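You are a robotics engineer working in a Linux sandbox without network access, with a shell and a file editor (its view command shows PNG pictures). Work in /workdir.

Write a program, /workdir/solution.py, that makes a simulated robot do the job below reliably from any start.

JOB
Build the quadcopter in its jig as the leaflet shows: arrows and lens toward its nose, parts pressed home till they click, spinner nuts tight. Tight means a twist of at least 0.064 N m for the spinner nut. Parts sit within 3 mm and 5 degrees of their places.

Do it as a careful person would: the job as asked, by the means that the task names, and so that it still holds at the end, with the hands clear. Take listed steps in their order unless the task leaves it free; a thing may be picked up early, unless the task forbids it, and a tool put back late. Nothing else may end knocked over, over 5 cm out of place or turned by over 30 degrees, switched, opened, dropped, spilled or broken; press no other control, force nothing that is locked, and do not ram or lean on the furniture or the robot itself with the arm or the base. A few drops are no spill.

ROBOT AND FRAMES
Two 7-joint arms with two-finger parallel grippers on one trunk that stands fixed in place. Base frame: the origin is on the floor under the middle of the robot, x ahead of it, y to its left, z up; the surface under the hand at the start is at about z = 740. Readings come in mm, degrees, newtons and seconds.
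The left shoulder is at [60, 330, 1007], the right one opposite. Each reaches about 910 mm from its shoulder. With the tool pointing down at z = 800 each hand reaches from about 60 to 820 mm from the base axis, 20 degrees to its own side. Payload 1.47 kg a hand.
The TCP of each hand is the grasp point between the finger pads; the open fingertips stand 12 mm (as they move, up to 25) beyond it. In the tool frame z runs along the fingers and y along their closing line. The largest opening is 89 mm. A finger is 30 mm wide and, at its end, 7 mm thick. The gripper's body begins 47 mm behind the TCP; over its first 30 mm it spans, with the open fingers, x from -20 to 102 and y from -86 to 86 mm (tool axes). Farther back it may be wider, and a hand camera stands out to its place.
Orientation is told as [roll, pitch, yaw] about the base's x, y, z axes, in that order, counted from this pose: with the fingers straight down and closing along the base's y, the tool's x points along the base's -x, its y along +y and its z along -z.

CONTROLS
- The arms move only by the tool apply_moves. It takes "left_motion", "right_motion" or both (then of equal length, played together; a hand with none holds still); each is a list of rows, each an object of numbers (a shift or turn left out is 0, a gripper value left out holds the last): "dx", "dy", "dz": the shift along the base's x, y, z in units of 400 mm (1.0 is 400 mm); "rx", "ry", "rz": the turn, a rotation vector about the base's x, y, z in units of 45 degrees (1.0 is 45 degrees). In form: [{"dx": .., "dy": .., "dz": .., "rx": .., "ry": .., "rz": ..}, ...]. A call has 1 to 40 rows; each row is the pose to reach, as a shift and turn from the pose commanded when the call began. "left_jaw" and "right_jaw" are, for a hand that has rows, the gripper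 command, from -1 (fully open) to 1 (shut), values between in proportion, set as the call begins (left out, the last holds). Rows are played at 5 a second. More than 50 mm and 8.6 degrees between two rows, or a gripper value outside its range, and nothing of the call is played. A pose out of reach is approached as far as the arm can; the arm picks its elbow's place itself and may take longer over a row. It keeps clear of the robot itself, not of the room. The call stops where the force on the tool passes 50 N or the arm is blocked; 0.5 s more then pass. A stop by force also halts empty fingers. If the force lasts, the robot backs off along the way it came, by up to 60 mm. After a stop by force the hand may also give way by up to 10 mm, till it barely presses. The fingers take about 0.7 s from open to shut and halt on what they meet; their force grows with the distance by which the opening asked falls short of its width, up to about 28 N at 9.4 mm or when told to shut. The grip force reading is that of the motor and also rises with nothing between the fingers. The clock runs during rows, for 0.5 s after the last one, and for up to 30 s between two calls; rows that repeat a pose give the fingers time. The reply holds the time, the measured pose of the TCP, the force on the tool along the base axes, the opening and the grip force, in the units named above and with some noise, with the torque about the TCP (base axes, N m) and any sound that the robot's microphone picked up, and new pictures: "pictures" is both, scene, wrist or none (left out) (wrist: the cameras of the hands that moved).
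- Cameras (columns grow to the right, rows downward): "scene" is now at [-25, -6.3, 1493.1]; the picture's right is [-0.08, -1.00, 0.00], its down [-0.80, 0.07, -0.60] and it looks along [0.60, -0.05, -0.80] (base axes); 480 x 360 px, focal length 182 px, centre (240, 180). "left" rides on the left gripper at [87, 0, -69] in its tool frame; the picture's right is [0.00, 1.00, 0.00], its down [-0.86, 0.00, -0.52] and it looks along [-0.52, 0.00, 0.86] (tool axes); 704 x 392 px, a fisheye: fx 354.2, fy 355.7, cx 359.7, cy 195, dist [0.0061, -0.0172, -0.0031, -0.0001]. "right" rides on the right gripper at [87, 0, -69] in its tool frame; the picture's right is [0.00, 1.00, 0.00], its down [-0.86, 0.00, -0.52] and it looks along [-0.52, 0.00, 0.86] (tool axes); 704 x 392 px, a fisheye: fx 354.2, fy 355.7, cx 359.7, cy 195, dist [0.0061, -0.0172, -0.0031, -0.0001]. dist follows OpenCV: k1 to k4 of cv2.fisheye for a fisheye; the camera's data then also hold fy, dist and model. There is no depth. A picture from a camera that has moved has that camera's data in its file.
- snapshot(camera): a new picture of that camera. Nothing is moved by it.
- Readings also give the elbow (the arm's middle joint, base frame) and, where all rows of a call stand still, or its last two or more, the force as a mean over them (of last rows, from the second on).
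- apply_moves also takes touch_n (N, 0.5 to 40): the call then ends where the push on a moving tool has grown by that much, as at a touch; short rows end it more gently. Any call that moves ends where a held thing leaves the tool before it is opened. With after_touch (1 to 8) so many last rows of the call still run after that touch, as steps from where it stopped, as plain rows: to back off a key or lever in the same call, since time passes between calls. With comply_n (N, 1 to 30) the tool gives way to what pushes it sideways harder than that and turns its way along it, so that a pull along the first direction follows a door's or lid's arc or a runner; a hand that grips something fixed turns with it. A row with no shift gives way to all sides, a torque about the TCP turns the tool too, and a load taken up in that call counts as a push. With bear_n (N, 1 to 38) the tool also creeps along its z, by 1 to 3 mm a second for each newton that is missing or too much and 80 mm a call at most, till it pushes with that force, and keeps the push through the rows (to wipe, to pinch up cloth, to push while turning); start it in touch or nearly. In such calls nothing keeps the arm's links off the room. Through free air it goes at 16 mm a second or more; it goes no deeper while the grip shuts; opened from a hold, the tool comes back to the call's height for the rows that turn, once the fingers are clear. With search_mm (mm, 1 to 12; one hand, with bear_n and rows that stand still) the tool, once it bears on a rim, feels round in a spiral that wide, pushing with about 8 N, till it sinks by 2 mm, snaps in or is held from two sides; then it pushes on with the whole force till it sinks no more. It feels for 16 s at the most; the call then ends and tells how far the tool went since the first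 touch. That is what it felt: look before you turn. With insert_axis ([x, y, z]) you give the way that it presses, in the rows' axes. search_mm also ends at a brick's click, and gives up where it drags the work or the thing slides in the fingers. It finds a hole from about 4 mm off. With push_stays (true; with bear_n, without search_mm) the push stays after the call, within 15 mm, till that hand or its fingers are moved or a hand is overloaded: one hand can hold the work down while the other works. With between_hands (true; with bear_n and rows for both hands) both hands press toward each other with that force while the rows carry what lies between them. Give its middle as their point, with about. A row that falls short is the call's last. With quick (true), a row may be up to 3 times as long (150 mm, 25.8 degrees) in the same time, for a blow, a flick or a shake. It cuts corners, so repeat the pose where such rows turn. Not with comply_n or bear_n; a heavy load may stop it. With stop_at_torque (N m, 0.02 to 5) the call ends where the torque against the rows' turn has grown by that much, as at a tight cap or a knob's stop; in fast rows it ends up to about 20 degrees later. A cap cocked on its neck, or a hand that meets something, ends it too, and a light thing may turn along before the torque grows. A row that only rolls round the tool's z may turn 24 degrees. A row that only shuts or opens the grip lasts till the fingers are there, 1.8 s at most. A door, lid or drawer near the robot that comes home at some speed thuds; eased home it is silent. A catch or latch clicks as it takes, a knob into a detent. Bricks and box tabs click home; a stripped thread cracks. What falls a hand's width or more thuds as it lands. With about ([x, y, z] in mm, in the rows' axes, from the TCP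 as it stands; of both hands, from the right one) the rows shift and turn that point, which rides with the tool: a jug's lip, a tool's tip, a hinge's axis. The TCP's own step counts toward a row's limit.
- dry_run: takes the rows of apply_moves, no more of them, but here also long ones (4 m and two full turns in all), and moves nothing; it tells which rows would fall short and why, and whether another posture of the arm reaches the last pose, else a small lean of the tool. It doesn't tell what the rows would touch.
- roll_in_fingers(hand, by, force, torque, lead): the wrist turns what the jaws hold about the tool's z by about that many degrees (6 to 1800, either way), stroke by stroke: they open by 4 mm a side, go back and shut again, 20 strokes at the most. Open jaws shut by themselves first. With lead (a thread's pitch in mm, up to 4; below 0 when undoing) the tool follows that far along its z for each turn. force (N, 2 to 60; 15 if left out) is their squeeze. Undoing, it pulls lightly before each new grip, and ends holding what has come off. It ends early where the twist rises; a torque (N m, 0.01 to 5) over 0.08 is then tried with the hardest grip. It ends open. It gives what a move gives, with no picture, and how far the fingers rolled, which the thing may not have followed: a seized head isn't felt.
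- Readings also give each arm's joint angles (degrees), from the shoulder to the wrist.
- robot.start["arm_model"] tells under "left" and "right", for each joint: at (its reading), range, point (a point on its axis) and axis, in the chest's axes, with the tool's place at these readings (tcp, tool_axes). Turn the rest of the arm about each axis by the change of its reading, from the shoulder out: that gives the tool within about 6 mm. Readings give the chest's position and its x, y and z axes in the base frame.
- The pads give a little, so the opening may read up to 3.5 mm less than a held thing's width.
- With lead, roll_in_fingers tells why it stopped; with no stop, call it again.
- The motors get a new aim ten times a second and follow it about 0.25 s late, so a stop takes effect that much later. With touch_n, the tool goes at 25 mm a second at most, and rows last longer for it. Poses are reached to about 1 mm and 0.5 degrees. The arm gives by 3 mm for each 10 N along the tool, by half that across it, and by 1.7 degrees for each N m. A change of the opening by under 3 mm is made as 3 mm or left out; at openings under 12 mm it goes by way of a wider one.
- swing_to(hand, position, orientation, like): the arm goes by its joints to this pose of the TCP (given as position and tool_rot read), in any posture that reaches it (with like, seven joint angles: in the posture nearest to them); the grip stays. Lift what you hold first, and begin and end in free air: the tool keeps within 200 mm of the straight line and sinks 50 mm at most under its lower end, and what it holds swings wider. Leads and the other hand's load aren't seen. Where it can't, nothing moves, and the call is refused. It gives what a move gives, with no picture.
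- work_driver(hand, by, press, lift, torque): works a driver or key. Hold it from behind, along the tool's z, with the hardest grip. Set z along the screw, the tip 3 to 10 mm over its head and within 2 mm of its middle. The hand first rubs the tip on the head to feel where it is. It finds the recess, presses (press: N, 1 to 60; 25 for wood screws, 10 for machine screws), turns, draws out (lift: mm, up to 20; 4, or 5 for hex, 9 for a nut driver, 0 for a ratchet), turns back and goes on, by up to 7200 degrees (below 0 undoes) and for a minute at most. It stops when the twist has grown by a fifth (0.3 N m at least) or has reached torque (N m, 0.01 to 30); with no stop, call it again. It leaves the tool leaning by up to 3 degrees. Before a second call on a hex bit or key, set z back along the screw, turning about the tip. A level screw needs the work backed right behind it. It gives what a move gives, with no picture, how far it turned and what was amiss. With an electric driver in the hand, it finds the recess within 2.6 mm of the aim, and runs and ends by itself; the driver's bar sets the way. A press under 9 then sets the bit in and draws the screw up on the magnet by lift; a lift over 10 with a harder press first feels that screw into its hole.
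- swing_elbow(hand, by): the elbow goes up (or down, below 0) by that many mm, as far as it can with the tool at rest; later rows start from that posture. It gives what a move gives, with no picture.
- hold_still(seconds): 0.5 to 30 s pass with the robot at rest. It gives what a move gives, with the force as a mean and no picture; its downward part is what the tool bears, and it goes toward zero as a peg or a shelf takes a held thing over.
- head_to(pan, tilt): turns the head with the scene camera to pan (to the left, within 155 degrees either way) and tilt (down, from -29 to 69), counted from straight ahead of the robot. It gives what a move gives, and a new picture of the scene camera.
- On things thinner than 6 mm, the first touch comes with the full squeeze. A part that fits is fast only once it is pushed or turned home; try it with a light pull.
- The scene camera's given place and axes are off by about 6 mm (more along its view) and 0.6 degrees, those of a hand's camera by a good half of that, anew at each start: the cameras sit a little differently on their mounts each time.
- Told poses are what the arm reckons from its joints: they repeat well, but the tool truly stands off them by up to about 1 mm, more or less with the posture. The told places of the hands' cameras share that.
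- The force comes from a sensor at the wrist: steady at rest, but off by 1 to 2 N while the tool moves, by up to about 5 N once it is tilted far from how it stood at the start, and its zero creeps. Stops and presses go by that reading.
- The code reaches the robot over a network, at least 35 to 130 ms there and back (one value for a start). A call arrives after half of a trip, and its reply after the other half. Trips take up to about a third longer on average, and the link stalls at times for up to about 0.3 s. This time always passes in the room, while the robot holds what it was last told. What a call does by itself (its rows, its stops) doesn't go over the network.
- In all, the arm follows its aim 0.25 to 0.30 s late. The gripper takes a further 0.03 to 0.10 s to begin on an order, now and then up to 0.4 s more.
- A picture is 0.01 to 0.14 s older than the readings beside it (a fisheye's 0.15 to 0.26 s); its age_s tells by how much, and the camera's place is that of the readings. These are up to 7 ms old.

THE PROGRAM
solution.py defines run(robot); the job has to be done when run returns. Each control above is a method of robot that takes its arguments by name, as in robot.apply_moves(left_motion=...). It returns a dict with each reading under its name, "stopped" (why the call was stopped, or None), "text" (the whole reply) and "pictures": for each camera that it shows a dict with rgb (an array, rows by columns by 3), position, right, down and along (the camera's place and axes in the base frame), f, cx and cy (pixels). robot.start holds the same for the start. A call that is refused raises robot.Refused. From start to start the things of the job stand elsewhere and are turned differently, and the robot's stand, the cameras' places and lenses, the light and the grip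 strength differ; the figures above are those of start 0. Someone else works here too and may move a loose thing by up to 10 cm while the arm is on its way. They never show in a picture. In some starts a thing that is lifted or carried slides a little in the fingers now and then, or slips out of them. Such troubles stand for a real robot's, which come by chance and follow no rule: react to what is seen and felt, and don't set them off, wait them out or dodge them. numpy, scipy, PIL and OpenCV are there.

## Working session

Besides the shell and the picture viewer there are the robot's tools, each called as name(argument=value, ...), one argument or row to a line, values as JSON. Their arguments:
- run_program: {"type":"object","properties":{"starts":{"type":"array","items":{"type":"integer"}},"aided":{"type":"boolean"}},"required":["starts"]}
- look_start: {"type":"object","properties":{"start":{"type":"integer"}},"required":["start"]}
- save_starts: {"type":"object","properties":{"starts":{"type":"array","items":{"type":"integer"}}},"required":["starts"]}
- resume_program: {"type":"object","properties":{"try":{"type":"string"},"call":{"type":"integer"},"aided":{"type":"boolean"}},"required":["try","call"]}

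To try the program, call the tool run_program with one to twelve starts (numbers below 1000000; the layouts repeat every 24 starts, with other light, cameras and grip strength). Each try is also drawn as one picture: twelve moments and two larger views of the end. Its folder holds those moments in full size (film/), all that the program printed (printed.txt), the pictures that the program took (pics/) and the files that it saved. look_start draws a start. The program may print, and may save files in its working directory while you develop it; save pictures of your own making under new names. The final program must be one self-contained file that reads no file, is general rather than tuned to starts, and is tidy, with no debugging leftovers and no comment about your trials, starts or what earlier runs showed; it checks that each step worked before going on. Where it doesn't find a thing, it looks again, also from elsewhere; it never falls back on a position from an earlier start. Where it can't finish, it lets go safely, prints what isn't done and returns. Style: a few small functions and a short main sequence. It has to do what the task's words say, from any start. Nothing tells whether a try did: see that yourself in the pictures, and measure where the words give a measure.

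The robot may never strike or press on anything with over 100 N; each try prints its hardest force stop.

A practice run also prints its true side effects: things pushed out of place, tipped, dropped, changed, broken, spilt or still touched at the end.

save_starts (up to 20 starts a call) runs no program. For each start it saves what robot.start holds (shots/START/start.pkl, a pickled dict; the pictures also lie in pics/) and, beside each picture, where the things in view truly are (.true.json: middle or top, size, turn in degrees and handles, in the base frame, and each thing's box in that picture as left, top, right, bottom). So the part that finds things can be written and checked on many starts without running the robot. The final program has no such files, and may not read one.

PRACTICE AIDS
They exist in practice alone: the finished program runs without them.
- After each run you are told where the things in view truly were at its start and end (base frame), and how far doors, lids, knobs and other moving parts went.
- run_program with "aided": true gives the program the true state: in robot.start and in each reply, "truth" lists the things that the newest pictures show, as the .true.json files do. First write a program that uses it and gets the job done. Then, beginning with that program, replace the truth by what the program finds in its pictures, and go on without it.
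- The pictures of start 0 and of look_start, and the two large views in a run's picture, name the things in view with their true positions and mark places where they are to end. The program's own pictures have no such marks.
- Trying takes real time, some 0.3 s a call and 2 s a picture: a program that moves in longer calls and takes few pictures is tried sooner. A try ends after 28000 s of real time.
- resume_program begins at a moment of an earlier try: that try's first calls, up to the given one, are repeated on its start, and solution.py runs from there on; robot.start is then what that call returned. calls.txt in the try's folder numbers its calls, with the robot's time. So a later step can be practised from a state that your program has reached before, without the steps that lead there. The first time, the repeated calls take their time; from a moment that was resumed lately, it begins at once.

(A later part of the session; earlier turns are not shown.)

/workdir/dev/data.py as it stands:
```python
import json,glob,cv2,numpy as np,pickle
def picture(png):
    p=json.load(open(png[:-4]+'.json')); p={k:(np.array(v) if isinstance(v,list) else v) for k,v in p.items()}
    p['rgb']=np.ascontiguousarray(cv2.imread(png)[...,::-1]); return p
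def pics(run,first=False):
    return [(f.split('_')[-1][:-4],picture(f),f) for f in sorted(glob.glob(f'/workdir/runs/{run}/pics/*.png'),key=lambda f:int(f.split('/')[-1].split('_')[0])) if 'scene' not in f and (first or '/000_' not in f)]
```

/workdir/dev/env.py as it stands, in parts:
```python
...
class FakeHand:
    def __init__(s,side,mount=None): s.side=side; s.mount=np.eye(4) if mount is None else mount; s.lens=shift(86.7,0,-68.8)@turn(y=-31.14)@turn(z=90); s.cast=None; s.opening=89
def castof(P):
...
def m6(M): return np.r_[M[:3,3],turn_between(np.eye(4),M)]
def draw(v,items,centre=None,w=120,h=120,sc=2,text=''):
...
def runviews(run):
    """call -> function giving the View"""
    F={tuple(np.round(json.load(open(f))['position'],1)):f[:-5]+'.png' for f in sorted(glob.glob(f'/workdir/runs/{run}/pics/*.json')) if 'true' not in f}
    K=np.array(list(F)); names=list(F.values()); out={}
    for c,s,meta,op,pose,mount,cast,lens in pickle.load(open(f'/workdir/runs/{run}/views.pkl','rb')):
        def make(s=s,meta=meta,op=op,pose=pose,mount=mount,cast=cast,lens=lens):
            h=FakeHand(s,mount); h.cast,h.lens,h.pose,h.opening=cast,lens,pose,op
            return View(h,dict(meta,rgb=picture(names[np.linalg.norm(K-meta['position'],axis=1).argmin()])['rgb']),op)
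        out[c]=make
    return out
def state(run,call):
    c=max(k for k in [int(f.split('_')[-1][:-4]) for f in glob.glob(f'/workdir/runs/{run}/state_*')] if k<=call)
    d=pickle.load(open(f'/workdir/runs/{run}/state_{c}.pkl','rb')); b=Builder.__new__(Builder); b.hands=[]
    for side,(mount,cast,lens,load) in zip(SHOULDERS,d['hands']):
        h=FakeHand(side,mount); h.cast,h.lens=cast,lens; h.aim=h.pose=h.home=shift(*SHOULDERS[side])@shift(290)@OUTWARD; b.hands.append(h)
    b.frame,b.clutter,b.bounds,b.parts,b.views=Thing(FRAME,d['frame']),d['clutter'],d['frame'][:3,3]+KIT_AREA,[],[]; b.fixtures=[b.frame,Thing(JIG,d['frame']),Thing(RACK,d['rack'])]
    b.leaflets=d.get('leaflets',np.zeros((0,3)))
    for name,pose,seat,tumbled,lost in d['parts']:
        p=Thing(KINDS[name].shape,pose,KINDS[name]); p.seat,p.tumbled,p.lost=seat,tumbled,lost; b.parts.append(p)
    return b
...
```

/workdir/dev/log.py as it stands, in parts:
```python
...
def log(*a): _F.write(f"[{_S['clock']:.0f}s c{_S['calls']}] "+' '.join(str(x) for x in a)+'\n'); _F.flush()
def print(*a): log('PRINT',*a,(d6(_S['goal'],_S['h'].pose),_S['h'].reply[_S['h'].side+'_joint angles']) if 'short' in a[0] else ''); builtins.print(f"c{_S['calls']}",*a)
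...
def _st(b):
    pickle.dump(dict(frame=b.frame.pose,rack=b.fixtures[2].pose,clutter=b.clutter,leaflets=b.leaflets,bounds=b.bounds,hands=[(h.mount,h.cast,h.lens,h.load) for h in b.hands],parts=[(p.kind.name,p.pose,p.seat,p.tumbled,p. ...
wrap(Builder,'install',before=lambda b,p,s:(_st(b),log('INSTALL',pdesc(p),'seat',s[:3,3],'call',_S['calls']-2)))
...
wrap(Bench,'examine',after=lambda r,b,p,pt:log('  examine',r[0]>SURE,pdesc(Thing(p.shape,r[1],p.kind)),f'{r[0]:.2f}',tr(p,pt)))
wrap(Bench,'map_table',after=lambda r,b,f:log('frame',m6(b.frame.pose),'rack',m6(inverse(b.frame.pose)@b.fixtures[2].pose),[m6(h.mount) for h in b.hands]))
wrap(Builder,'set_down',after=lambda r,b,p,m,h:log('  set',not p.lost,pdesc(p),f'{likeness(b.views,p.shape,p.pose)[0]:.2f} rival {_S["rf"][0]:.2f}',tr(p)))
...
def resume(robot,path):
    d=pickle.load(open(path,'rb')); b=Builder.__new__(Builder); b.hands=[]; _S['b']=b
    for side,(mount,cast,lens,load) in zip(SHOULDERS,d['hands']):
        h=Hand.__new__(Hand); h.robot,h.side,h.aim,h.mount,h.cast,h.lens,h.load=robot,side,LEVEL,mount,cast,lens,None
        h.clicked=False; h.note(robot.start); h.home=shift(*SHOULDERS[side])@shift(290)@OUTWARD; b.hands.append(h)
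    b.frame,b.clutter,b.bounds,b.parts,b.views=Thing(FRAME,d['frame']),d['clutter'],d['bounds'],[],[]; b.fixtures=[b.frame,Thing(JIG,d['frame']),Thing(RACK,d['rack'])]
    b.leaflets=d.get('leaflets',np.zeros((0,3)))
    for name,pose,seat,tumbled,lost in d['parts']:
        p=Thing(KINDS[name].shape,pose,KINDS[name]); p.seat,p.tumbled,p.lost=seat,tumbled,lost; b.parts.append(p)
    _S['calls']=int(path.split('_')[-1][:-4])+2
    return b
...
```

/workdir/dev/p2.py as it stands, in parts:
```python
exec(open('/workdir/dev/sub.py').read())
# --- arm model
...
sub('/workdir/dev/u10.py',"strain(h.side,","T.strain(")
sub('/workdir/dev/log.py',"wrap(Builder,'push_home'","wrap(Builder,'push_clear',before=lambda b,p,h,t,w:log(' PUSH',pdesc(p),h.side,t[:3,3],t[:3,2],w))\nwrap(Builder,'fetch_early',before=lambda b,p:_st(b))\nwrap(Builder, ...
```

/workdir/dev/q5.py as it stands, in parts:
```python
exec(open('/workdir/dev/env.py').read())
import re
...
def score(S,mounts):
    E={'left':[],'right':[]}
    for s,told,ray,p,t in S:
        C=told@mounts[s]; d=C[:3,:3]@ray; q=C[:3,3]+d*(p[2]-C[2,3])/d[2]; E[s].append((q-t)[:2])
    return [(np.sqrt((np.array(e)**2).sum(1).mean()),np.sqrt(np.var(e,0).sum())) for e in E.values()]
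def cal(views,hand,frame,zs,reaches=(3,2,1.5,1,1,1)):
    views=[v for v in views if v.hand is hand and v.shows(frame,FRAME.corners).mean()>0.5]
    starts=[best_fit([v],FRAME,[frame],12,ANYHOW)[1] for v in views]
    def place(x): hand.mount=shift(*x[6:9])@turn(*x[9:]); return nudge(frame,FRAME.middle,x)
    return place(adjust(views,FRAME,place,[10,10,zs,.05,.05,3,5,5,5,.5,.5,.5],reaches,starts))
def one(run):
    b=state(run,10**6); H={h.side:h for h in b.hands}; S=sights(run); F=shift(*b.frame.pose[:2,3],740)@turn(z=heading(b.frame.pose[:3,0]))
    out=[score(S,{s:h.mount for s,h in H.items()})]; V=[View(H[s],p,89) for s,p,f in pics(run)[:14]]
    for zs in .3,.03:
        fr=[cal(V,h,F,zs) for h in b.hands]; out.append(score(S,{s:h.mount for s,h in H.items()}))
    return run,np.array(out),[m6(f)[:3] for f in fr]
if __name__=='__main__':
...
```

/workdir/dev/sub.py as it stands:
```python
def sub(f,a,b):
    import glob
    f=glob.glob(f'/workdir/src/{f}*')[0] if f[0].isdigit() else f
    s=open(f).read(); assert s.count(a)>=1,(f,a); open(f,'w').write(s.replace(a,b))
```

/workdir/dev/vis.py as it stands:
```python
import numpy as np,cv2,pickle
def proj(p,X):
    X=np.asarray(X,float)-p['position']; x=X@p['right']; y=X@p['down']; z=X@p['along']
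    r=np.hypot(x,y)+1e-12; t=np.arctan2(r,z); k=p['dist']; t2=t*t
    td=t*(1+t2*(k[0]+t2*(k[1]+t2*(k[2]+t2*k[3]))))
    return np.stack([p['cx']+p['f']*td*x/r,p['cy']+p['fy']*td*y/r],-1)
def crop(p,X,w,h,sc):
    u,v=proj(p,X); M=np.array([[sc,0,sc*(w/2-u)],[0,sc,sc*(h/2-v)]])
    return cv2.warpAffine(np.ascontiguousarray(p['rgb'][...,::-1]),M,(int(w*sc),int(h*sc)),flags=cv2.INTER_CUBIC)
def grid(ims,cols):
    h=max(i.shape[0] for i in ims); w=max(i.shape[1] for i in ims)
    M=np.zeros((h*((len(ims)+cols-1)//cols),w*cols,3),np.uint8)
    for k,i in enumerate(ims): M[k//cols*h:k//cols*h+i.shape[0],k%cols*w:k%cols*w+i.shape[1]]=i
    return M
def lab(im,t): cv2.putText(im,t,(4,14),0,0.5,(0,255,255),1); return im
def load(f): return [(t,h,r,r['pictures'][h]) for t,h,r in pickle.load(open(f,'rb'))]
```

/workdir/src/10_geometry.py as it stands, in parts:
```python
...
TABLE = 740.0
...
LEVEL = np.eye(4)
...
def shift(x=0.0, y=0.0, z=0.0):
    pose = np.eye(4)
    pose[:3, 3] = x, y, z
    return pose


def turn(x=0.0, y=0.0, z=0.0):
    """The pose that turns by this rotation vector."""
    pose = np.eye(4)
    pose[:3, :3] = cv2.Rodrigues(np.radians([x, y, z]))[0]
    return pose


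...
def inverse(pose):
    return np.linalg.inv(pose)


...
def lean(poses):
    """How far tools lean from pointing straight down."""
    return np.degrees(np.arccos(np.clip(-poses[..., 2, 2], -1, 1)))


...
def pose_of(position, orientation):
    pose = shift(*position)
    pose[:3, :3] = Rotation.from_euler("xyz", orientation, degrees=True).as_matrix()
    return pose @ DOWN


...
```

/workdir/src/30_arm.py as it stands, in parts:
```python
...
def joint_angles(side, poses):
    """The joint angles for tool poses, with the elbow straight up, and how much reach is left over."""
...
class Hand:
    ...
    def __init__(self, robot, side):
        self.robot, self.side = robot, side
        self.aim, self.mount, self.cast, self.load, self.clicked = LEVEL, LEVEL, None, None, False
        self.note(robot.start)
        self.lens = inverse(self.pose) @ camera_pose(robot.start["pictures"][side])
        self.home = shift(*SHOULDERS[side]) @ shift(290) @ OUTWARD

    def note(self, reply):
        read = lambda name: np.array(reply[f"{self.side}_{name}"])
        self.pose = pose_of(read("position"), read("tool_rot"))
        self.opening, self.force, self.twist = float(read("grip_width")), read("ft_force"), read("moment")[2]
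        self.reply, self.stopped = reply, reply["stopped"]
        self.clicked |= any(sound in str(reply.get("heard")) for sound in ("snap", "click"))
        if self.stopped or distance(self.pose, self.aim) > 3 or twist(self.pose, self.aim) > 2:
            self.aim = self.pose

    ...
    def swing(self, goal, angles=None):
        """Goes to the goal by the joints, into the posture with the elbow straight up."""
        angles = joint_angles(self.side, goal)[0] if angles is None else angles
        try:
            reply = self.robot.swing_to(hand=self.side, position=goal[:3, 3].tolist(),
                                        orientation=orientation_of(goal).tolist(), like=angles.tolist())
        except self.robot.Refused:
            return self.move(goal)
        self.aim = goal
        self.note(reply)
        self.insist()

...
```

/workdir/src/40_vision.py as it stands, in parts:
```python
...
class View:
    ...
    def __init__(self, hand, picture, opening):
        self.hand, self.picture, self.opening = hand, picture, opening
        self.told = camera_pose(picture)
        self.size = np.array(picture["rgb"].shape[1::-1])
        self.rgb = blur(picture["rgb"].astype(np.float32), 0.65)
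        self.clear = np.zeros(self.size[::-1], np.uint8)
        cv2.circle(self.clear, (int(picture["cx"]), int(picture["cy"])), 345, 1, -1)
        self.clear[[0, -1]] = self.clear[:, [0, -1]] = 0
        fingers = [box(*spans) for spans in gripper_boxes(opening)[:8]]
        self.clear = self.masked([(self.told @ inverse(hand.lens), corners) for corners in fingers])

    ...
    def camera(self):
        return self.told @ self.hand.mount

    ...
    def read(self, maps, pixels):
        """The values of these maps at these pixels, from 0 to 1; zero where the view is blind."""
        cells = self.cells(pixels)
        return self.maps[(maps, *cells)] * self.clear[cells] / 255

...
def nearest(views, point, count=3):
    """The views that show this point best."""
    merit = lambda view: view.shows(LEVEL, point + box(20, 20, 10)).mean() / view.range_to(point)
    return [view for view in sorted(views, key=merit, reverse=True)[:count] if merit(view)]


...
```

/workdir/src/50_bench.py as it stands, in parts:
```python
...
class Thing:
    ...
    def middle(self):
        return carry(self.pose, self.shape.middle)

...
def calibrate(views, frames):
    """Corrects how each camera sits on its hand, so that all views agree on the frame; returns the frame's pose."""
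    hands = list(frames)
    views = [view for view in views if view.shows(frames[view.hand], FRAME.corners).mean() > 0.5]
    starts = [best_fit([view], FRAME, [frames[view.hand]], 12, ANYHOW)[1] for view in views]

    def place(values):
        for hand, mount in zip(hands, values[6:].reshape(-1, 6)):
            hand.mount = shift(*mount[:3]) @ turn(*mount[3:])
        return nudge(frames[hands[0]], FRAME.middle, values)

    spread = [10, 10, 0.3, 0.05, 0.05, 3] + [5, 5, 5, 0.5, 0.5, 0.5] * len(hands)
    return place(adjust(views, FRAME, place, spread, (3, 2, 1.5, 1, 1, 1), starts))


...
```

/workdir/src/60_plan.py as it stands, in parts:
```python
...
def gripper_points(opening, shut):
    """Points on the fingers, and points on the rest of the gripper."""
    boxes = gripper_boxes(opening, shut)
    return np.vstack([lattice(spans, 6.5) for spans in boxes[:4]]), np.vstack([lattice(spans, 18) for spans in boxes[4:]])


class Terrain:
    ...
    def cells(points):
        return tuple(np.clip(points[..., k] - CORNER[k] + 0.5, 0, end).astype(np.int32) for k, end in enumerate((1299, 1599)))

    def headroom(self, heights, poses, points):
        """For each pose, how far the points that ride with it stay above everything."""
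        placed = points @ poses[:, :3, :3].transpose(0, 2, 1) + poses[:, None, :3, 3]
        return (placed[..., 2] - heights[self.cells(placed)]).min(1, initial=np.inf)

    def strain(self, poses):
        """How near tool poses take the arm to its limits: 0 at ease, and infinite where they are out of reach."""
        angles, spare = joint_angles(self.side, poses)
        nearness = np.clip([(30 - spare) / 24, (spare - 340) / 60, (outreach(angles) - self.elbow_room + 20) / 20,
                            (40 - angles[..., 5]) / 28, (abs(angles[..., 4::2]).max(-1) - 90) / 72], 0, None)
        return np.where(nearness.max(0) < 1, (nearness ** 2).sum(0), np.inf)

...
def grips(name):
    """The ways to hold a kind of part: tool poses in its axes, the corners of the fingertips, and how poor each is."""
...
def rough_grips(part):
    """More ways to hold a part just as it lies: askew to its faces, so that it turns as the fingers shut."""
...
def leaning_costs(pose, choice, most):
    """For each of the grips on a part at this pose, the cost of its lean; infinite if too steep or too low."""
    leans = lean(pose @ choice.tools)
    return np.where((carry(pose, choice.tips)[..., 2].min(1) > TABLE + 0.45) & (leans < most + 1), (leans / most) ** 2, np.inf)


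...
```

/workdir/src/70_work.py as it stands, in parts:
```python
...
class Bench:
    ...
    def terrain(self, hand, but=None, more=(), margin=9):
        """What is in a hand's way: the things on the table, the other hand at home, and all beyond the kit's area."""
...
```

```bash
cd /workdir; cat > /tmp/e.py <<'E'
exec(open('/workdir/dev/sub.py').read())
sub('50','''    """Corrects how each camera sits on its hand, so that all views agree on the frame; returns the frame's pose."""''',
'''    """Corrects how each camera sits and each arm reads, so that all views agree on the frame; returns the frame's pose."""''')
sub('50','''        for hand, mount in zip(hands, values[6:].reshape(-1, 6)):
            hand.mount = shift(*mount[:3]) @ turn(*mount[3:])
''','''        for hand, errors in zip(hands, values[6:].reshape(-1, 8)):
            hand.mount, hand.offset = shift(*errors[:3]) @ turn(*errors[3:6]), shift(*errors[6:])
''')
sub('50','spread = [10, 10, 0.3, 0.05, 0.05, 3] + [5, 5, 5, 0.5, 0.5, 0.5] * len(hands)','spread = [10, 10, 0.01, 0.01, 0.01, 3] + [5, 5, 5, 0.5, 0.5, 0.5, 1.5, 1.5] * len(hands)')
sub('40','''        return self.told @ self.hand.mount''','''        return self.hand.offset @ self.told @ self.hand.mount''')
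sub('40','''[(self.told @ inverse(hand.lens), corners) for corners in fingers]''','''[(hand.offset @ self.told @ inverse(hand.lens), corners) for corners in fingers]''')
sub('30','''        self.aim, self.mount, self.cast, self.load, self.clicked = LEVEL, LEVEL, None, None, False
''','''        self.aim = self.mount = self.offset = LEVEL
        self.cast, self.load, self.clicked = None, None, False
''')
sub('30','''        self.pose = pose_of(read("position"), read("tool_rot"))''','''        self.pose = self.offset @ pose_of(read("position"), read("tool_rot"))''')
sub('30','''position=goal[:3, 3].tolist(),''','''position=(goal - self.offset)[:3, 3].tolist(),''')
sub('dev/log.py',"hands=[(h.mount,h.cast,h.lens,h.load) for h in b.hands]","hands=[(h.mount,h.cast,h.lens,h.load) for h in b.hands],offsets={h.side:h.offset for h in b.hands}")
sub('dev/log.py',"        h.clicked=False; h.note","        h.offset=d.get('offsets',{}).get(side,LEVEL); h.clicked=False; h.note")
sub('dev/log.py',"[m6(h.mount) for h in b.hands]","[(m6(h.mount),h.offset[:2,3]) for h in b.hands]")
sub('dev/env.py',"s.cast=None; s.opening=89","s.cast=None; s.opening=89; s.offset=LEVEL")
sub('dev/env.py',"h=FakeHand(side,mount); h.cast,h.lens=cast,lens;","h=FakeHand(side,mount); h.offset=d.get('offsets',{}).get(side,LEVEL); h.cast,h.lens=cast,lens;")
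sub('dev/env.py',"            h=FakeHand(s,mount); h.cast,","            h=FakeHand(s,mount); h.offset=O.get(s,LEVEL); h.cast,")
sub('dev/env.py',"    K=np.array(list(F));","    S=glob.glob(f'/workdir/runs/{run}/state_*'); O=pickle.load(open(S[0],'rb')).get('offsets',{}) if S else {}\n    K=np.array(list(F));")
s=open('/workdir/dev/q5.py').read()
s=s.replace("C=told@mounts[s];","C=mounts[s][1]@told@mounts[s][0];").replace("{s:h.mount for s,h in H.items()}","{s:(h.mount,h.offset) for s,h in H.items()}")
s=s.replace("""    for zs in .3,.03:
        fr=[cal(V,h,F,zs) for h in b.hands];""","""    for h in b.hands: h.mount=LEVEL
    for n in 8,14:
        F=calibrate(V[:n],dict.fromkeys(b.hands,F));""").replace("[m6(f)[:3] for f in fr]","(m6(F)[:2],[h.offset[:2,3] for h in b.hands],[round(joint_angles(v.hand.side,v.told@inverse(v.hand.lens))[0][6]) for v in V[8:]])")
open('/workdir/dev/q5.py','w').write(s)
E
python /tmp/e.py; python dev/q5.py
```

```text
044_start60 0.7/0.5 1.3/0.6|0.8/0.7 0.8/0.6|1.0/0.5 0.9/0.6 (array([615.07, 120.9 ]), [array([ 0.47, -0.01]), array([-0.46, -0.  ])], [-80, 81, 0, 82, -82, 0])
044_start61 1.0/1.0 0.8/0.6|1.3/1.1 1.9/1.4|0.8/0.7 0.6/0.4 (array([614.72,  20.23]), [array([ 0.03, -0.28]), array([-0.03,  0.28])], [-82, 80, 0, 82, -81, 0])
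044_start63 0.7/0.5 1.6/0.6|1.3/0.6 1.5/1.2|1.8/1.1 0.7/0.5 (array([615.02, -79.38]), [array([-0.57,  0.63]), array([ 0.58, -0.61])], [-81, 81, 0, 81, -81, 0])
044_start65 0.8/0.8 0.7/0.7|0.7/0.6 0.9/0.7|0.8/0.5 1.1/0.9 (array([665.38, -29.09]), [array([0.18, 0.55]), array([-0.17, -0.56])], [-81, 82, 1, 82, -81, 0])
044_start66 0.6/0.5 1.9/1.7|1.2/0.9 1.5/1.1|0.7/0.6 1.2/1.0 (array([615.14,  69.5 ]), [array([ 0.46, -0.45]), array([-0.45,  0.46])], [-81, 80, 0, 82, -82, 0])
044_start67 1.2/1.0 0.9/0.6|1.7/1.4 1.6/1.5|0.6/0.5 0.5/0.4 (array([614.85, -79.78]), [array([ 0.56, -0.36]), array([-0.54,  0.35])], [-82, 82, 0, 81, -81, 0])
044_start69 0.7/0.6 0.5/0.5|0.7/0.6 1.2/0.9|0.7/0.5 0.7/0.7 (array([615.1 , 120.08]), [array([0.34, 0.28]), array([-0.32, -0.29])], [-81, 80, 0, 82, -82, 0])
044_start70 0.7/0.5 0.8/0.5|2.1/1.6 1.5/1.0|0.7/0.5 0.8/0.5 (array([615.09,  71.  ]), [array([-0.04, -0.08]), array([0.04, 0.09])], [-81, 80, 0, 82, -82, 0])
045_start72 0.6/0.5 1.0/1.0|2.6/0.7 2.7/2.4|1.0/0.6 1.0/0.8 (array([614.42, -29.44]), [array([ 0.11, -0.56]), array([-0.12,  0.54])], [-82, 81, 0, 81, -81, 0])
045_start73 1.1/0.8 1.4/0.6|0.7/0.5 1.5/1.4|0.9/0.5 1.0/0.7 (array([665.1 , -28.69]), [array([-0.54,  0.69]), array([ 0.54, -0.7 ])], [-81, 82, 0, 82, -82, 0])
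045_start74 2.8/1.8 3.2/2.7|3.0/2.3 2.2/1.9|1.0/0.7 0.8/0.7 (array([664.66, -80.24]), [array([-1.06, -1.53]), array([1.1 , 1.51])], [-82, 82, 0, 82, -81, 0])
045_start75 1.6/0.8 2.7/2.6|1.4/1.3 2.0/1.9|0.8/0.6 1.9/1.7 (array([614.69, 119.63]), [array([0.24, 0.92]), array([-0.22, -0.9 ])], [-81, 81, 0, 82, -81, 0])
045_start76 1.7/0.6 3.0/3.0|2.3/2.1 1.3/1.1|0.6/0.5 1.2/0.7 (array([615.16, -79.25]), [array([-0.99, -0.74]), array([1.01, 0.74])], [-82, 82, 0, 81, -81, 0])
045_start77 2.4/0.9 1.5/1.2|1.8/0.8 3.1/2.5|1.5/0.8 1.4/0.8 (array([614.53, -81.08]), [array([0.64, 0.43]), array([-0.61, -0.44])], [-81, 81, 0, 81, -81, 0])
045_start78 0.7/0.7 1.8/1.6|1.9/1.5 1.4/1.2|1.3/0.7 0.9/0.6 (array([614.28,  70.84]), [array([-0.89, -0.36]), array([0.89, 0.37])], [-81, 81, 0, 81, -82, 0])
045_start87 0.9/0.4 2.1/2.0|2.4/1.7 2.5/2.3|0.5/0.3 0.7/0.5 (array([614.81, -79.4 ]), [array([ 0.4, -0.8]), array([-0.4 ,  0.76])], [-81, 82, 0, 81, -81, 0])
[[1.56 1.22]
 [1.79 1.42]
 [1.   0.71]]
```

```bash
cd /workdir; dev/l 045_start74 775 1035 170 | grep -v "examine False"
```

```text
c778] feel True [397.9 -35 767.9] F[0.3 -0.2 0.7] w8.0
c781] set True pink propeller@[406.2 -25.3 744 ] tilt0 0.78 rival 0.77 truth[404 -23 744] yaw-46.0 tilt0
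c781] move fit pink propeller@[406.2 -25.3 744 ] tilt0 right lean 0>0 w13 cost1.0 end [599 -154.1 787.1] tilt0 tip [0 0 1]
c788] sight [-2 -1.9 0 0 0 0 ] 0.80 pink propeller@[404.2 -27.2 744 ] tilt0 truth[404 -23 744] yaw-46.0 tilt0
c790] feel False [404.1 -26.9 766.2] F[0.5 -0.2 0.3] w22.8
c795] in hand [0.2 2 0.1 0 1.3 0.3] 0.70 rival 0.48 [597.7 -155.1 819.4] truth[598 -151 820] yaw-42.0 tilt0
c797] feel True [599.1 -152.5 829.9] F[0.4 -0.1 0.7] w12.8
c798] STOP right it sank and bears again, or is held from two sides; the comm [600 -157.5 814 ] [0.5 0.1 1.4] 12.8
c799] press ([12], np.float64(0.3)) {'search_mm': 4} False (12, np.float64(1.4)) [600.3 -157.5 814 ] F[0 -0.3 2.7] w12.8
c801] press ((20,), np.float64(0.3)) {} False (20, np.float64(20.6)) [598.9 -157.5 813.7] F[-0.1 -0.2 3.1] w12.8
c804] offset -0.3 0.17 [599 -154.1 791.1] truth[598 -155 792] yaw-42.0 tilt0
c804] move fit green propeller@[580 -294.2 750.2] tilt0 right lean 0>0 w13 cost1.7 end [599.3 -6.1 787.2] tilt0 tip [0 0 1]
c807] sight [0.2 2.2 0 0 0 -0.3] 0.80 green propeller@[580.2 -292 750.2] tilt0 truth[579 -292 750] yaw-120.0 tilt0
c809] feel True [581.1 -291 776.8] F[0.8 1.2 0.4] w18.0
c811] PRINT Trying the green propeller again: the fingers did not get hold of it 
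c816] examine True green propeller@[579.8 -294.2 750.2] tilt0 0.80 truth[579 -292 750] yaw-120.0 tilt0
c816] move set_down green propeller@[579.8 -294.2 750.2] tilt0 right lean 0>0 w13 cost2.2 end [450 -160 740.2] tilt0 tip [29 0 1]
c819] sight [0 0.6 0 0 0 -0.1] 0.80 green propeller@[579.8 -293.6 750.2] tilt0 truth[579 -292 750] yaw-120.0 tilt0
c824] feel False [564.4 -318.5 771.9] F[0.3 0 0.4] w22.8
c830] feel True [428.9 -178.3 772.3] F[0.3 0.1 0.6] w0.8
c833] set True green propeller@[451.3 -157.4 746.5] tilt90 0.73 rival 0.73 truth[450 -156 747] yaw-140.0 tilt91
c833] move set_down green propeller@[451.3 -157.4 746.5] tilt90 right lean 0>43 w8 cost3.9 end [451.9 -162.2 745.3] tilt47 tip [0 3 4]
c836] sight [0.1 0.1 0 0 0 -0.1] 0.69 green propeller@[451.4 -157.4 746.5] tilt90 truth[450 -156 747] yaw-140.0 tilt91
c841] feel False [451.5 -158.3 774.8] F[0.5 -0.1 0.2] w18.0
c848] feel True [462.9 -175 768.4] F[0.3 -0.2 0.7] w8.0
c851] set True green propeller@[455.5 -165.2 744 ] tilt0 0.79 rival 0.78 truth[453 -164 744] yaw-141.0 tilt0
c851] move fit green propeller@[455.5 -165.2 744 ] tilt0 left lean 5>5 w13 cost1.0 end [599.3 -6.1 787.2] tilt0 tip [-0.2 0 2 ]
c858] sight [0.5 3.4 0 0 0 0 ] 0.81 green propeller@[456 -161.8 744 ] tilt0 truth[453 -164 744] yaw-141.0 tilt0
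c860] feel False [457.8 -160.6 766.8] F[-0.1 0.3 -0.3] w23.2
c865] in hand [0.6 -0.3 0 0 0.1 -0.3] 0.65 rival 0.60 [599.5 -5.3 818.6] truth[597 -8 819] yaw-138.0 tilt0
c870] feel True [601.3 -6.1 830.8] F[-0.3 0 0.4] w12.8
c871] STOP left it sank and bears again, or is held from two sides; the comm [595.6 -10.2 823.4] [0.1 -0.4 1 ] 12.8
c872] press ([12], np.float64(-0.3)) {'search_mm': 4} False (12, np.float64(1.0)) [595.7 -10.5 823.1] F[0.3 -0.9 1.8] w12.8
c873] STOP left it sank and bears again, or is held from two sides; the comm [595 -13.7 817 ] [0.4 -0.9 1.1] 13.2
c874] press ([12], np.float64(-0.3)) {'search_mm': 4} False (12, np.float64(1.1)) [595 -13.8 817 ] F[-0.6 0 2.2] w13.2
c876] press ((20,), np.float64(-0.3)) {} False (20, np.float64(18.5)) [593 -13.4 814.1] F[0 -0.5 0.9] w13.2
c879] PRINT Trying the green propeller again: it is not to be seen in its seat 
c892] examine True green propeller@[569.6 -48.1 747.8] tilt22 0.68 truth[570 -46 749] yaw-178.0 tilt22
c892] move set_down green propeller@[569.6 -48.1 747.8] tilt22 right lean 20>10 w13 cost2.6 end [450 -140 740.2] tilt0 tip [11 0 4.9]
c897] sight [-0.1 -1.3 0 0 0 -0.2] 0.78 green propeller@[569.5 -49.4 747.8] tilt22 truth[570 -46 749] yaw-178.0 tilt22
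c902] feel False [559.3 -42.3 770.7] F[0.4 -0.1 0.3] w23.2
c910] feel False [444 -140.2 768.7] F[-0.2 -0.2 2.4] w13.2
c913] set True green propeller@[451.6 -142 744.2] tilt0 0.78 rival 0.78 truth[450 -139 744] yaw179.0 tilt0
c913] move fit green propeller@[451.6 -142 744.2] tilt0 left lean 0>0 w13 cost0.8 end [599.3 -6.1 787.2] tilt0 tip [0 0 1]
c920] sight [1.8 3.4 0 0 0 0.3] 0.81 green propeller@[453.4 -138.6 744.2] tilt0 truth[450 -139 744] yaw179.0 tilt0
c925] feel False [453.3 -138.4 766.3] F[-0.3 0 0.1] w23.2
c930] in hand [1 -0.4 0 0 0.4 -0.2] 0.66 rival 0.63 [600.3 -5.4 820 ] truth[597 -8 820] yaw-138.0 tilt0
c935] feel True [601.7 -6.2 830.6] F[-0.3 0.1 0.2] w12.8
c936] STOP left it sank and bears again, or is held from two sides; the comm [602.1 -2.6 814.6] [-0.2 -0.6 1.2] 12.8
c937] press ([12], np.float64(0.0)) {'search_mm': 4} False (12, np.float64(1.2)) [602.1 -2.6 814.6] F[-0.7 0.3 2.5] w12.8
c939] press ((20,), np.float64(0.0)) {} False (20, np.float64(19.4)) [601.1 -2.2 814.4] F[0.7 -2 0.5] w12.8
c942] offset -0.0 0.49 [599.3 -6.1 791.2] truth[598 -5 792] yaw-138.0 tilt0
c942] move fit pink propeller@[729.7 -300.4 750.2] tilt0 right lean 20>20 w13 cost5.8 end [731.3 -6.3 787.1] tilt0 tip [-7.5 0 6.7]
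c950] sight [-3.5 0.2 0 0 0 -0.3] 0.79 pink propeller@[726.2 -300.2 750.2] tilt0 truth[729 -297 750] yaw-96.0 tilt0
c952] feel False [726.6 -299.7 777.3] F[0.8 -1.5 1.5] w18.0
c958] feel False [730.6 -298.6 776.3] F[-0.1 -0.3 1.7] w12.8
c961] set True pink propeller@[729.1 -299.7 750.2] tilt0 0.79 rival 0.79 truth[732 -296 750] yaw-95.0 tilt0
c961] PRINT Trying the pink propeller again: no clear way was found for the right hand 
c961] move set_down pink propeller@[729.1 -299.7 750.2] tilt0 right lean 0>0 w13 cost1.4 end [450 -160 740.2] tilt0 tip [24 0 1]
c964] sight [0 -0.2 0 0 0 -0.1] 0.75 pink propeller@[729 -299.9 750.2] tilt0 truth[732 -296 750] yaw-95.0 tilt0
c969] feel False [727 -324.1 773.2] F[0.4 -0.4 0.3] w22.8
c978] feel True [468.9 -176.1 773.9] F[0.3 -0.4 0.2] w0.8
c981] set True pink propeller@[451 -156.5 746.5] tilt90 0.69 rival 0.69 truth[451 -153 747] yaw-37.0 tilt91
c981] move set_down pink propeller@[451 -156.5 746.5] tilt90 left lean 0>43 w8 cost4.0 end [408.1 -22.2 745.3] tilt47 tip [0 3 4]
c988] sight [1.8 2.6 0 0 0 0.2] 0.69 pink propeller@[452.8 -153.9 746.5] tilt90 truth[451 -153 747] yaw-37.0 tilt91
c990] feel False [453.1 -154.3 774.3] F[0.2 0 0.1] w18.0
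c997] feel True [397.8 -35.5 768 ] F[0.1 0 0.4] w8.0
c1000] set True pink propeller@[404.6 -26.8 744 ] tilt0 0.77 rival 0.77 truth[403 -25 744] yaw-43.0 tilt0
c1000] move fit pink propeller@[404.6 -26.8 744 ] tilt0 left lean 15>15 w13 cost3.4 end [731.3 -6.3 787.1] tilt0 tip [-8 0 5.1]
c1006] sight [0.5 0.2 0 0 0 0.2] 0.80 pink propeller@[405.1 -26.6 744 ] tilt0 truth[403 -25 744] yaw-43.0 tilt0
c1009] feel False [404.5 -25.7 769.4] F[-0.2 0 0.3] w23.2
c1016] in hand [1.1 0.7 0.1 0 0.3 -0.5] 0.69 rival 0.64 [731 -5.4 818.7] truth[733 -8 819] yaw139.0 tilt1
c1018] feel True [732.4 -8.4 833.7] F[-0.1 0.1 0.3] w12.8
c1019] STOP left it sank and bears again, or is held from two sides; the comm [736.5 -14.5 816.9] [0.8 -0.6 0.2] 12.8
c1020] press ([12], np.float64(0.0)) {'search_mm': 4} False (12, np.float64(0.2)) [736.7 -14.7 816.6] F[0.9 -0.6 1.3] w12.8
c1022] press ((20,), np.float64(0.0)) {} False (20, np.float64(19.6)) [737.9 -14.9 815.3] F[0.4 -0.3 2.9] w12.8
c1025] PRINT Trying the pink propeller again: it is not to be seen in its seat 
c1035] examine True pink propeller@[761.3 -50 748 ] tilt157 0.76 truth[761 -48 749] yaw172.0 tilt23
c1035] PRINT Trying the pink propeller again: no way to grip it was found 
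```

```bash
cd /workdir; cat > dev/w8.py <<'E'
import sys; ARG=eval(sys.argv[1])
exec(open('/workdir/dev/env.py').read())
def why(b,part,ch,margin=9,most=65):
    starts=np.array([part.pose@t for t in part.kind.twins])
    for h in b.hands:
        T=b.terrain(h,part,margin=margin); c=np.array([leaning_costs(s,ch,most) for s in starts]); w,g=np.nonzero(np.isfinite(c)); P=starts[w]@ch.tools[g]
        ok=np.isfinite(T.strain(P)); ok2=ok&np.isfinite(T.strain(P@shift(z=-50))); out=f'  {h.side} grips {len(P)} reach {ok.sum()} standoff {ok2.sum()}'
        P,W=P[ok2],ch.widths[g][ok2]
        for wd in sorted(set(W))[:4]:
            fin,body=gripper_points(wd+5,wd+3); Q=P[W==wd]; hb,hf=T.headroom(T.wide,Q,body),T.headroom(T.narrow,Q,fin)
            out+=f' | w{wd} lean {lean(Q).min():.0f}-{lean(Q).max():.0f} body {(hb>6).sum()} fingers {(hf>.45).sum()} both {((hb>6)&(hf>.45)).sum()}'
        print(out)
ims=[]
for run,c,x,y in ARG:
    b=state(run,c); part=min(b.parts,key=lambda p:np.linalg.norm(p.middle[:2]-(x,y))); print(run,part.kind.name,m6(part.pose),b.frame.pose[:3,3]); why(b,part,grips(part.kind.name)); why(b,part,rough_grips(part),3)
    R=runviews(run); V=[R[k]() for k in R if k<=c+6][-5:]; v=nearest(V,part.middle)[0]
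    ims.append(draw(v,[(part.shape,part.pose)],part.middle,400,300,1.3,f'{run} {part.kind.name}'))
    T=b.terrain(b.hands[0],part); i,j=T.cells(part.middle); m=T.narrow[i-150:i+150,j-200:j+200][::-1,::-1]
    im=cv2.applyColorMap(np.clip(np.sqrt(m-TABLE)*18,0,255).astype('u1'),cv2.COLORMAP_TURBO); 
    for p in part.points: im[int(150-p[0]+part.middle[0]),int(200-p[1]+part.middle[1])]=255
    ims.append(cv2.resize(im,(520,390),interpolation=cv2.INTER_NEAREST))
cv2.imwrite('v/a.png',grid(ims,2))
E
rm -f v/a.png; python dev/w8.py "[('045_start74',1040,761,-50)]"
```

```text
045_start74 pink propeller [761.95 -48.17 752.41 159.07  -9.32 -16.08] [665.11 -80.18 739.12]
  left grips 536 reach 54 standoff 54 | w13.0 lean 22-61 body 0 fingers 0 both 0
  right grips 536 reach 102 standoff 102 | w13.0 lean 28-61 body 0 fingers 0 both 0
  left grips 634 reach 100 standoff 97 | w12.0 lean 38-44 body 0 fingers 0 both 0 | w14.0 lean 32-37 body 0 fingers 0 both 0 | w16.0 lean 30-60 body 0 fingers 0 both 0 | w18.0 lean 25-37 body 0 fingers 0 both 0
  right grips 634 reach 113 standoff 112 | w16.0 lean 20-60 body 0 fingers 0 both 0 | w18.0 lean 20-60 body 0 fingers 0 both 0 | w20.0 lean 27-50 body 0 fingers 0 both 0 | w22.0 lean 20-60 body 0 fingers 0 both 0
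```

View /workdir/v/a.png

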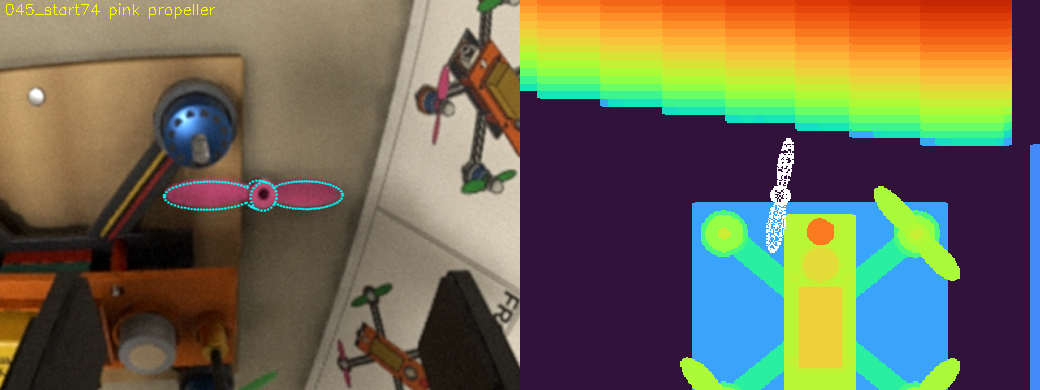

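```bash
cd /workdir; grep -h "falls short" runs/04[45]*/log.txt | sed 's/  */ /g' | cut -c1-220; dev/l 045_start75 100 118 190; dev/l 045_start74 245 256 190;  dev/l 045_start75 725 765 190
```

```text
[639s c310] PRINT Trying the flight controller again: the left arm falls short of its aim. (array([-0.5, 1.1, -1. , 0. , 0. , -0.2]), [17.3, 2.1, -3.8, 145.9, 12.6, 39.1, 40.6])
[526s c258] PRINT Trying the motor again: the left arm falls short of its aim. (array([-158. , -253.9, 12.5, 0.6, 0.3, 32.4]), [49.7, 18.9, 0.1, 118.1, -0.2, 42.9, 12.4])
[1691s c951] PRINT Trying the nut again: the left arm falls short of its aim. (array([-0.2, 1.4, -0.9, -0. , -0. , 0.1]), [-3.7, 10.0, 2.6, 135.4, -2.0, 39.6, -7.3])
[1286s c669] PRINT Trying the green propeller again: the right arm falls short of its aim. (array([-0.1, -0.9, -1.2, 0.1, 0.1, 0.2]), [5.3, 15.9, -1.5, 126.9, 0.8, 37.2, 85.0])
[1644s c884] PRINT Trying the nut again: the right arm falls short of its aim. (array([-0.7, 1.1, 0.9, -0. , 0.2, -0. ]), [15.0, 41.5, 1.3, 77.6, -0.9, 61.2, -14.3])
[434s c146] PRINT Trying the motor again: the right arm falls short of its aim. (array([-1.3, -0.7, -0.4, 0.2, 0.2, 0. ]), [16.0, 48.1, -2.6, 85.7, -54.5, 65.2, 127.2])
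c102] feel True [430 340.6 768.5] F[-0.4 0.3 0.2] w15.6
c105] set True nut@[428.4 335.2 747.8] tilt90 1.06 rival 1.06 truth[428 337 748] yaw-179.0 tilt87
c105] move set_down motor@[400.4 117.5 751.9] tilt90 right lean 50>40 w24 cost4.1 end [370 100 740] tilt0 tip [-1.3 0 11 ]
c108] PRINT Trying the motor again: no clear way was found for the right hand 
c108] move set_down motor@[400.4 117.5 751.9] tilt90 right lean 50>40 w24 cost4.4 end [370 100 740] tilt0 tip [-1.3 0 11 ]
c109] PRINT Trying the motor again: no clear way was found for the right hand 
c109] move set_down motor@[400.4 117.5 751.9] tilt90 right lean 30>60 w24 cost4.6 end [370 100 740] tilt0 tip [-2.5 0 13.8]
c110] PRINT Trying the motor again: no clear way was found for the right hand 
c110] move set_down motor@[400.4 117.5 751.9] tilt90 right lean 30>60 w24 cost4.9 end [370 100 740] tilt0 tip [-2.5 0 13.8]
c111] PRINT Trying the motor again: no clear way was found for the right hand 
c111] move set_down motor@[400.4 117.5 751.9] tilt90 left lean 30>60 w24 cost5.0 end [370 100 740] tilt0 tip [-2.5 0 13.8]
c115] sight [3.4 0.1 0 0 0 0.8] 0.76 motor@[403.9 117.4 751.9] tilt90 truth[403 118 752] yaw103.0 tilt90
c245] feel False [452.3 -215.9 772 ] F[0.5 -0.2 0.2] w34.4
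c251] feel True [451.2 -218.9 772.3] F[0.3 0 0.4] w23.6
c254] set True motor@[450.5 -212 758 ] tilt0 0.80 rival 0.79 truth[451 -213 758] yaw72.0 tilt0
c254] PRINT Trying the motor again: no clear way was found for the right hand 
c254] move fit motor@[450.5 -212 758 ] tilt0 right lean 10>10 w24 cost2.4 end [731.3 -6.3 767.1] tilt0 tip [0.2 0 8.5]
c725] in hand [-0.3 -0.3 -0.1 -0.1 1.4 -5.5] 0.73 rival 0.51 [548.2 46.5 822 ] truth[550 44 823] yaw-36.0 tilt4
c730] feel True [550.7 47 829.8] F[-0.5 0.8 0.1] w13.2
c731] STOP right it sank and bears again, or is held from two sides; the comm [547.5 47.5 814 ] [-0.4 0.3 0.9] 12.8
c732] press ([12], np.float64(-0.3)) {'search_mm': 4} False (12, np.float64(0.9)) [547.5 47.6 814 ] F[-0.3 0.8 0.7] w12.8
c734] press ((20,), np.float64(-0.3)) {} False (20, np.float64(19.2)) [546.8 46.9 813.7] F[-0.3 0.4 2.5] w12.8
c737] offset 2.5 0.73 [548.3 45.7 793.5] truth[548 46 792] yaw-42.0 tilt0
c744] offset 3.1 0.69 [548.3 45.7 793.5] truth[548 46 792] yaw-42.0 tilt0
c744] push home
c744] PRINT Trying the pink propeller again: no hand can get at it 
c752] examine False pink propeller@[511.2 77.4 793.6] tilt146 0.32 truth[548 46 792] yaw-42.0 tilt0
c752] examine False pink propeller@[511.2 77.4 793.6] tilt146 0.32 truth[548 46 792] yaw-42.0 tilt0
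```

```bash
cd /workdir; dev/l 045_start87 505 640 170; dev/l 045_start74 587 660 170 | grep -v "examine False"; grep -B6 -A3 "50 N\|passed" runs/045_start77/log.txt | sed 's/  */ /g' | cut -c1-200 | head -30
```

```text
c505] examine True antenna@[416.5 38.7 746.9] tilt86 0.72 
c505] move fit antenna@[416.5 38.7 746.9] tilt86 right lean 26>60 w16 cost1.8 end [682.6 -79 797.7] tilt0 tip [-0.1 0 44.2]
c511] sight [-0.1 0 0 0 0 -0.2] 0.73 antenna@[416.4 38.8 746.9] tilt86 
c516] feel False [403.6 61.4 771.1] F[-1 -0.1 0.1] w25.6
c529] feel True [402.9 61 770.8] F[-1.5 -0.8 1.8] w15.2
c532] set True antenna@[415.6 39.9 746.9] tilt86 0.77 rival 0.77 
c532] PRINT Trying the antenna again: it has slid in the fingers 
c532] move fit antenna@[415.6 39.9 746.9] tilt86 right lean 26>60 w16 cost2.1 end [682.6 -79 797.7] tilt0 tip [-0.1 0 44.2]
c537] sight [0.1 -0.1 0 0 0 0 ] 0.77 antenna@[415.7 39.7 746.9] tilt86 
c542] feel False [402.9 62.3 771.1] F[-0.8 -0.4 0.3] w26.0
c549] in hand [1.5 0.5 1 0.1 2.2 0.3] 0.65 rival 0.53 [682.3 -80 845.8] 
c554] feel True [672.4 -62.8 864.1] F[-0.5 -0.7 0.2] w15.2
c556] press ([12], np.float64(4.1)) {'search_mm': 4} False (16, np.float64(5.9)) [674 -66.4 860.8] F[0.6 0.1 5.6] w15.2
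c557] STOP right the held thing left the tool; the commanded pose is now the [677.8 -75.3 839.2] [-1.2 -0.8 -1.1] 0.0
c558] press ([12], np.float64(4.1)) {'search_mm': 4} False (16, np.float64(-1.1)) [678.7 -74.7 828.9] F[-1 -0.3 4.2] w0.0
c562] press ((16, 20, 24), np.float64(4.1)) {} False (28, np.float64(28.3)) [677.4 -72.4 827.2] F[-1.3 -0.4 5.8] w0.0
c563] PRINT Trying the antenna again: it did not go into its seat 
c576] examine True antenna@[761.6 -138.8 746.9] tilt86 0.69 
c576] move set_down antenna@[761.6 -138.8 746.9] tilt86 right lean 6>6 w16 cost1.9 end [427.4 8.6 744.9] tilt86 tip [5.8 0 54.1]
c579] sight [0.4 -0.9 0 0 0 -0.5] 0.78 antenna@[762 -139.5 746.9] tilt86 
c584] feel False [734 -138.7 768 ] F[-0.8 -0.1 0.6] w25.6
c592] feel False [384.2 45.3 767.5] F[-1.2 -0.5 2.7] w16.0
c595] set True antenna@[406.5 27.5 746.9] tilt86 0.77 rival 0.77 truth[405 29 747] yaw41.0 tilt86
c595] move fit antenna@[406.5 27.5 746.9] tilt86 right lean 26>60 w16 cost1.8 end [682.6 -79 797.7] tilt0 tip [-0.1 0 44.2]
c599] sight [-3 3.3 0 0 0 -0.3] 0.77 antenna@[403.5 30.9 746.9] tilt86 
c599] PRINT Trying the antenna again: it has shifted 
c599] move fit antenna@[403.5 30.9 746.9] tilt86 right lean 26>60 w16 cost2.1 end [682.6 -79 797.7] tilt0 tip [-0.1 0 44.2]
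c602] sight [-0.1 -0.2 0 0 0 -0.1] 0.77 antenna@[403.4 30.7 746.9] tilt86 
c607] feel False [383.1 47.3 769.8] F[-1 -0.2 0.2] w26.4
c614] in hand [0.7 0 -0.1 0 -0.2 0.2] 0.57 rival 0.64 [682.7 -79.7 845.2] 
c616] feel True [671.1 -60.9 860.7] F[-1.4 -0.3 -1.2] w15.2
c618] press ([12], np.float64(-0.9)) {'search_mm': 4} False (11, np.float64(8.7)) [669.7 -60.4 855.7] F[-1.6 -2 2.4] w15.2
c619] heard snap
c620] press ((16, 20, 24), np.float64(-0.9)) {} True (15, np.float64(14.0)) [671.1 -60 854.4] F[-0.2 -1.1 0.9] w15.2
c622] move fit battery@[433.5 -80.3 750.9] tilt0 left lean 0>0 w28 cost1.2 end [609.1 -79 797.8] tilt0 tip [0 0 6]
c629] sight [-0.2 -0.1 0 0 0 0.4] 0.91 battery@[433.3 -80.4 750.9] tilt0 
c631] feel False [433.6 -80.6 771.2] F[0.4 0.4 -0.8] w37.6
c638] in hand [-0.9 0 0.2 0 -0.2 -0.1] 0.99 rival 0.67 [607.9 -78.8 824.7] truth[608 -79 825] yaw-90.0 tilt0
c587] sight [0 -0.1 0 0 0 0.1] 0.77 antenna@[600.6 -203.3 746.9] tilt86 
c592] feel False [568.8 -203.6 770.5] F[0.5 -0.3 0.1] w25.6
c600] in hand [2.1 -0.5 0.2 0.4 -0.2 -1 ] 0.61 rival 0.60 [731.8 -79.4 843.1] 
c605] feel True [719.1 -64.4 865.5] F[0.5 -0.5 0.9] w15.2
c607] press ([12], np.float64(0.0)) {'search_mm': 4} False (12, np.float64(9.6)) [714.4 -61.4 862.7] F[-0.3 -0.8 1.1] w15.6
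c611] press ((16, 20, 24), np.float64(0.0)) {} False (24, np.float64(23.2)) [714.4 -64.6 861.7] F[0.4 -1.2 3.4] w15.6
c614] PRINT Trying the antenna again: it is not to be seen in its seat 
c624] examine True antenna@[770.3 -181.6 746.9] tilt86 0.52 
c650] move set_down antenna@[770.3 -181.6 746.9] tilt86 right lean 4>4 w10 cost2.7 end [494.4 -202.3 744.9] tilt86 tip [3 0 0]
c657] sight [-3.3 -1.3 0 0 0 0.6] 0.69 antenna@[766.7 -182.8 746.9] tilt86 
c660] feel False [754.4 -210.4 767.5] F[0.1 -0.2 0.3] w19.6
[856s c384] sight [-0.3 0.3 0. -0. -0. 1.2] 0.84 receiver@[780.7 177. 749. ] tilt0 truth[782. 178. 749.] yaw39.0 tilt0
[865s c389] feel False [782.1 175.9 774.5] F[0.5 0. 0.3] w26.9
[867s c390] close True 17.5 [782.1 176. 774. ] F[ 0.6 -0.2 0.4] w18.0
[875s c396] in hand [-0.8 -0.2 -0. -0. 0.1 0. ] 0.58 rival 0.34 [663.7 -80.5 794.8] truth[665. -80. 795.] yaw90.0 tilt0
[875s c396] frame [-0.9 -0.6 0.1 0. -0. -0. ]
[882s c401] feel True [666.4 -82.2 805.6] F[0.3 0.5 0.7] w18.0
[888s c404] STOP left the force on the tool passed its limit at 50 N (the readings [664.6 -80.5 800.9] [-0.3 0.3 0.7] 18.0
[888s c404] heard snap
[890s c405] press ((16, 20, 24), np.float64(0.4)) {} True (24, np.float64(0.7)) [664.8 -80.5 800.9] F[ 1. -0.3 1. ] w18.0
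[890s c405] withdraw; from aim [ -1.4 1.5 -10.1]
```

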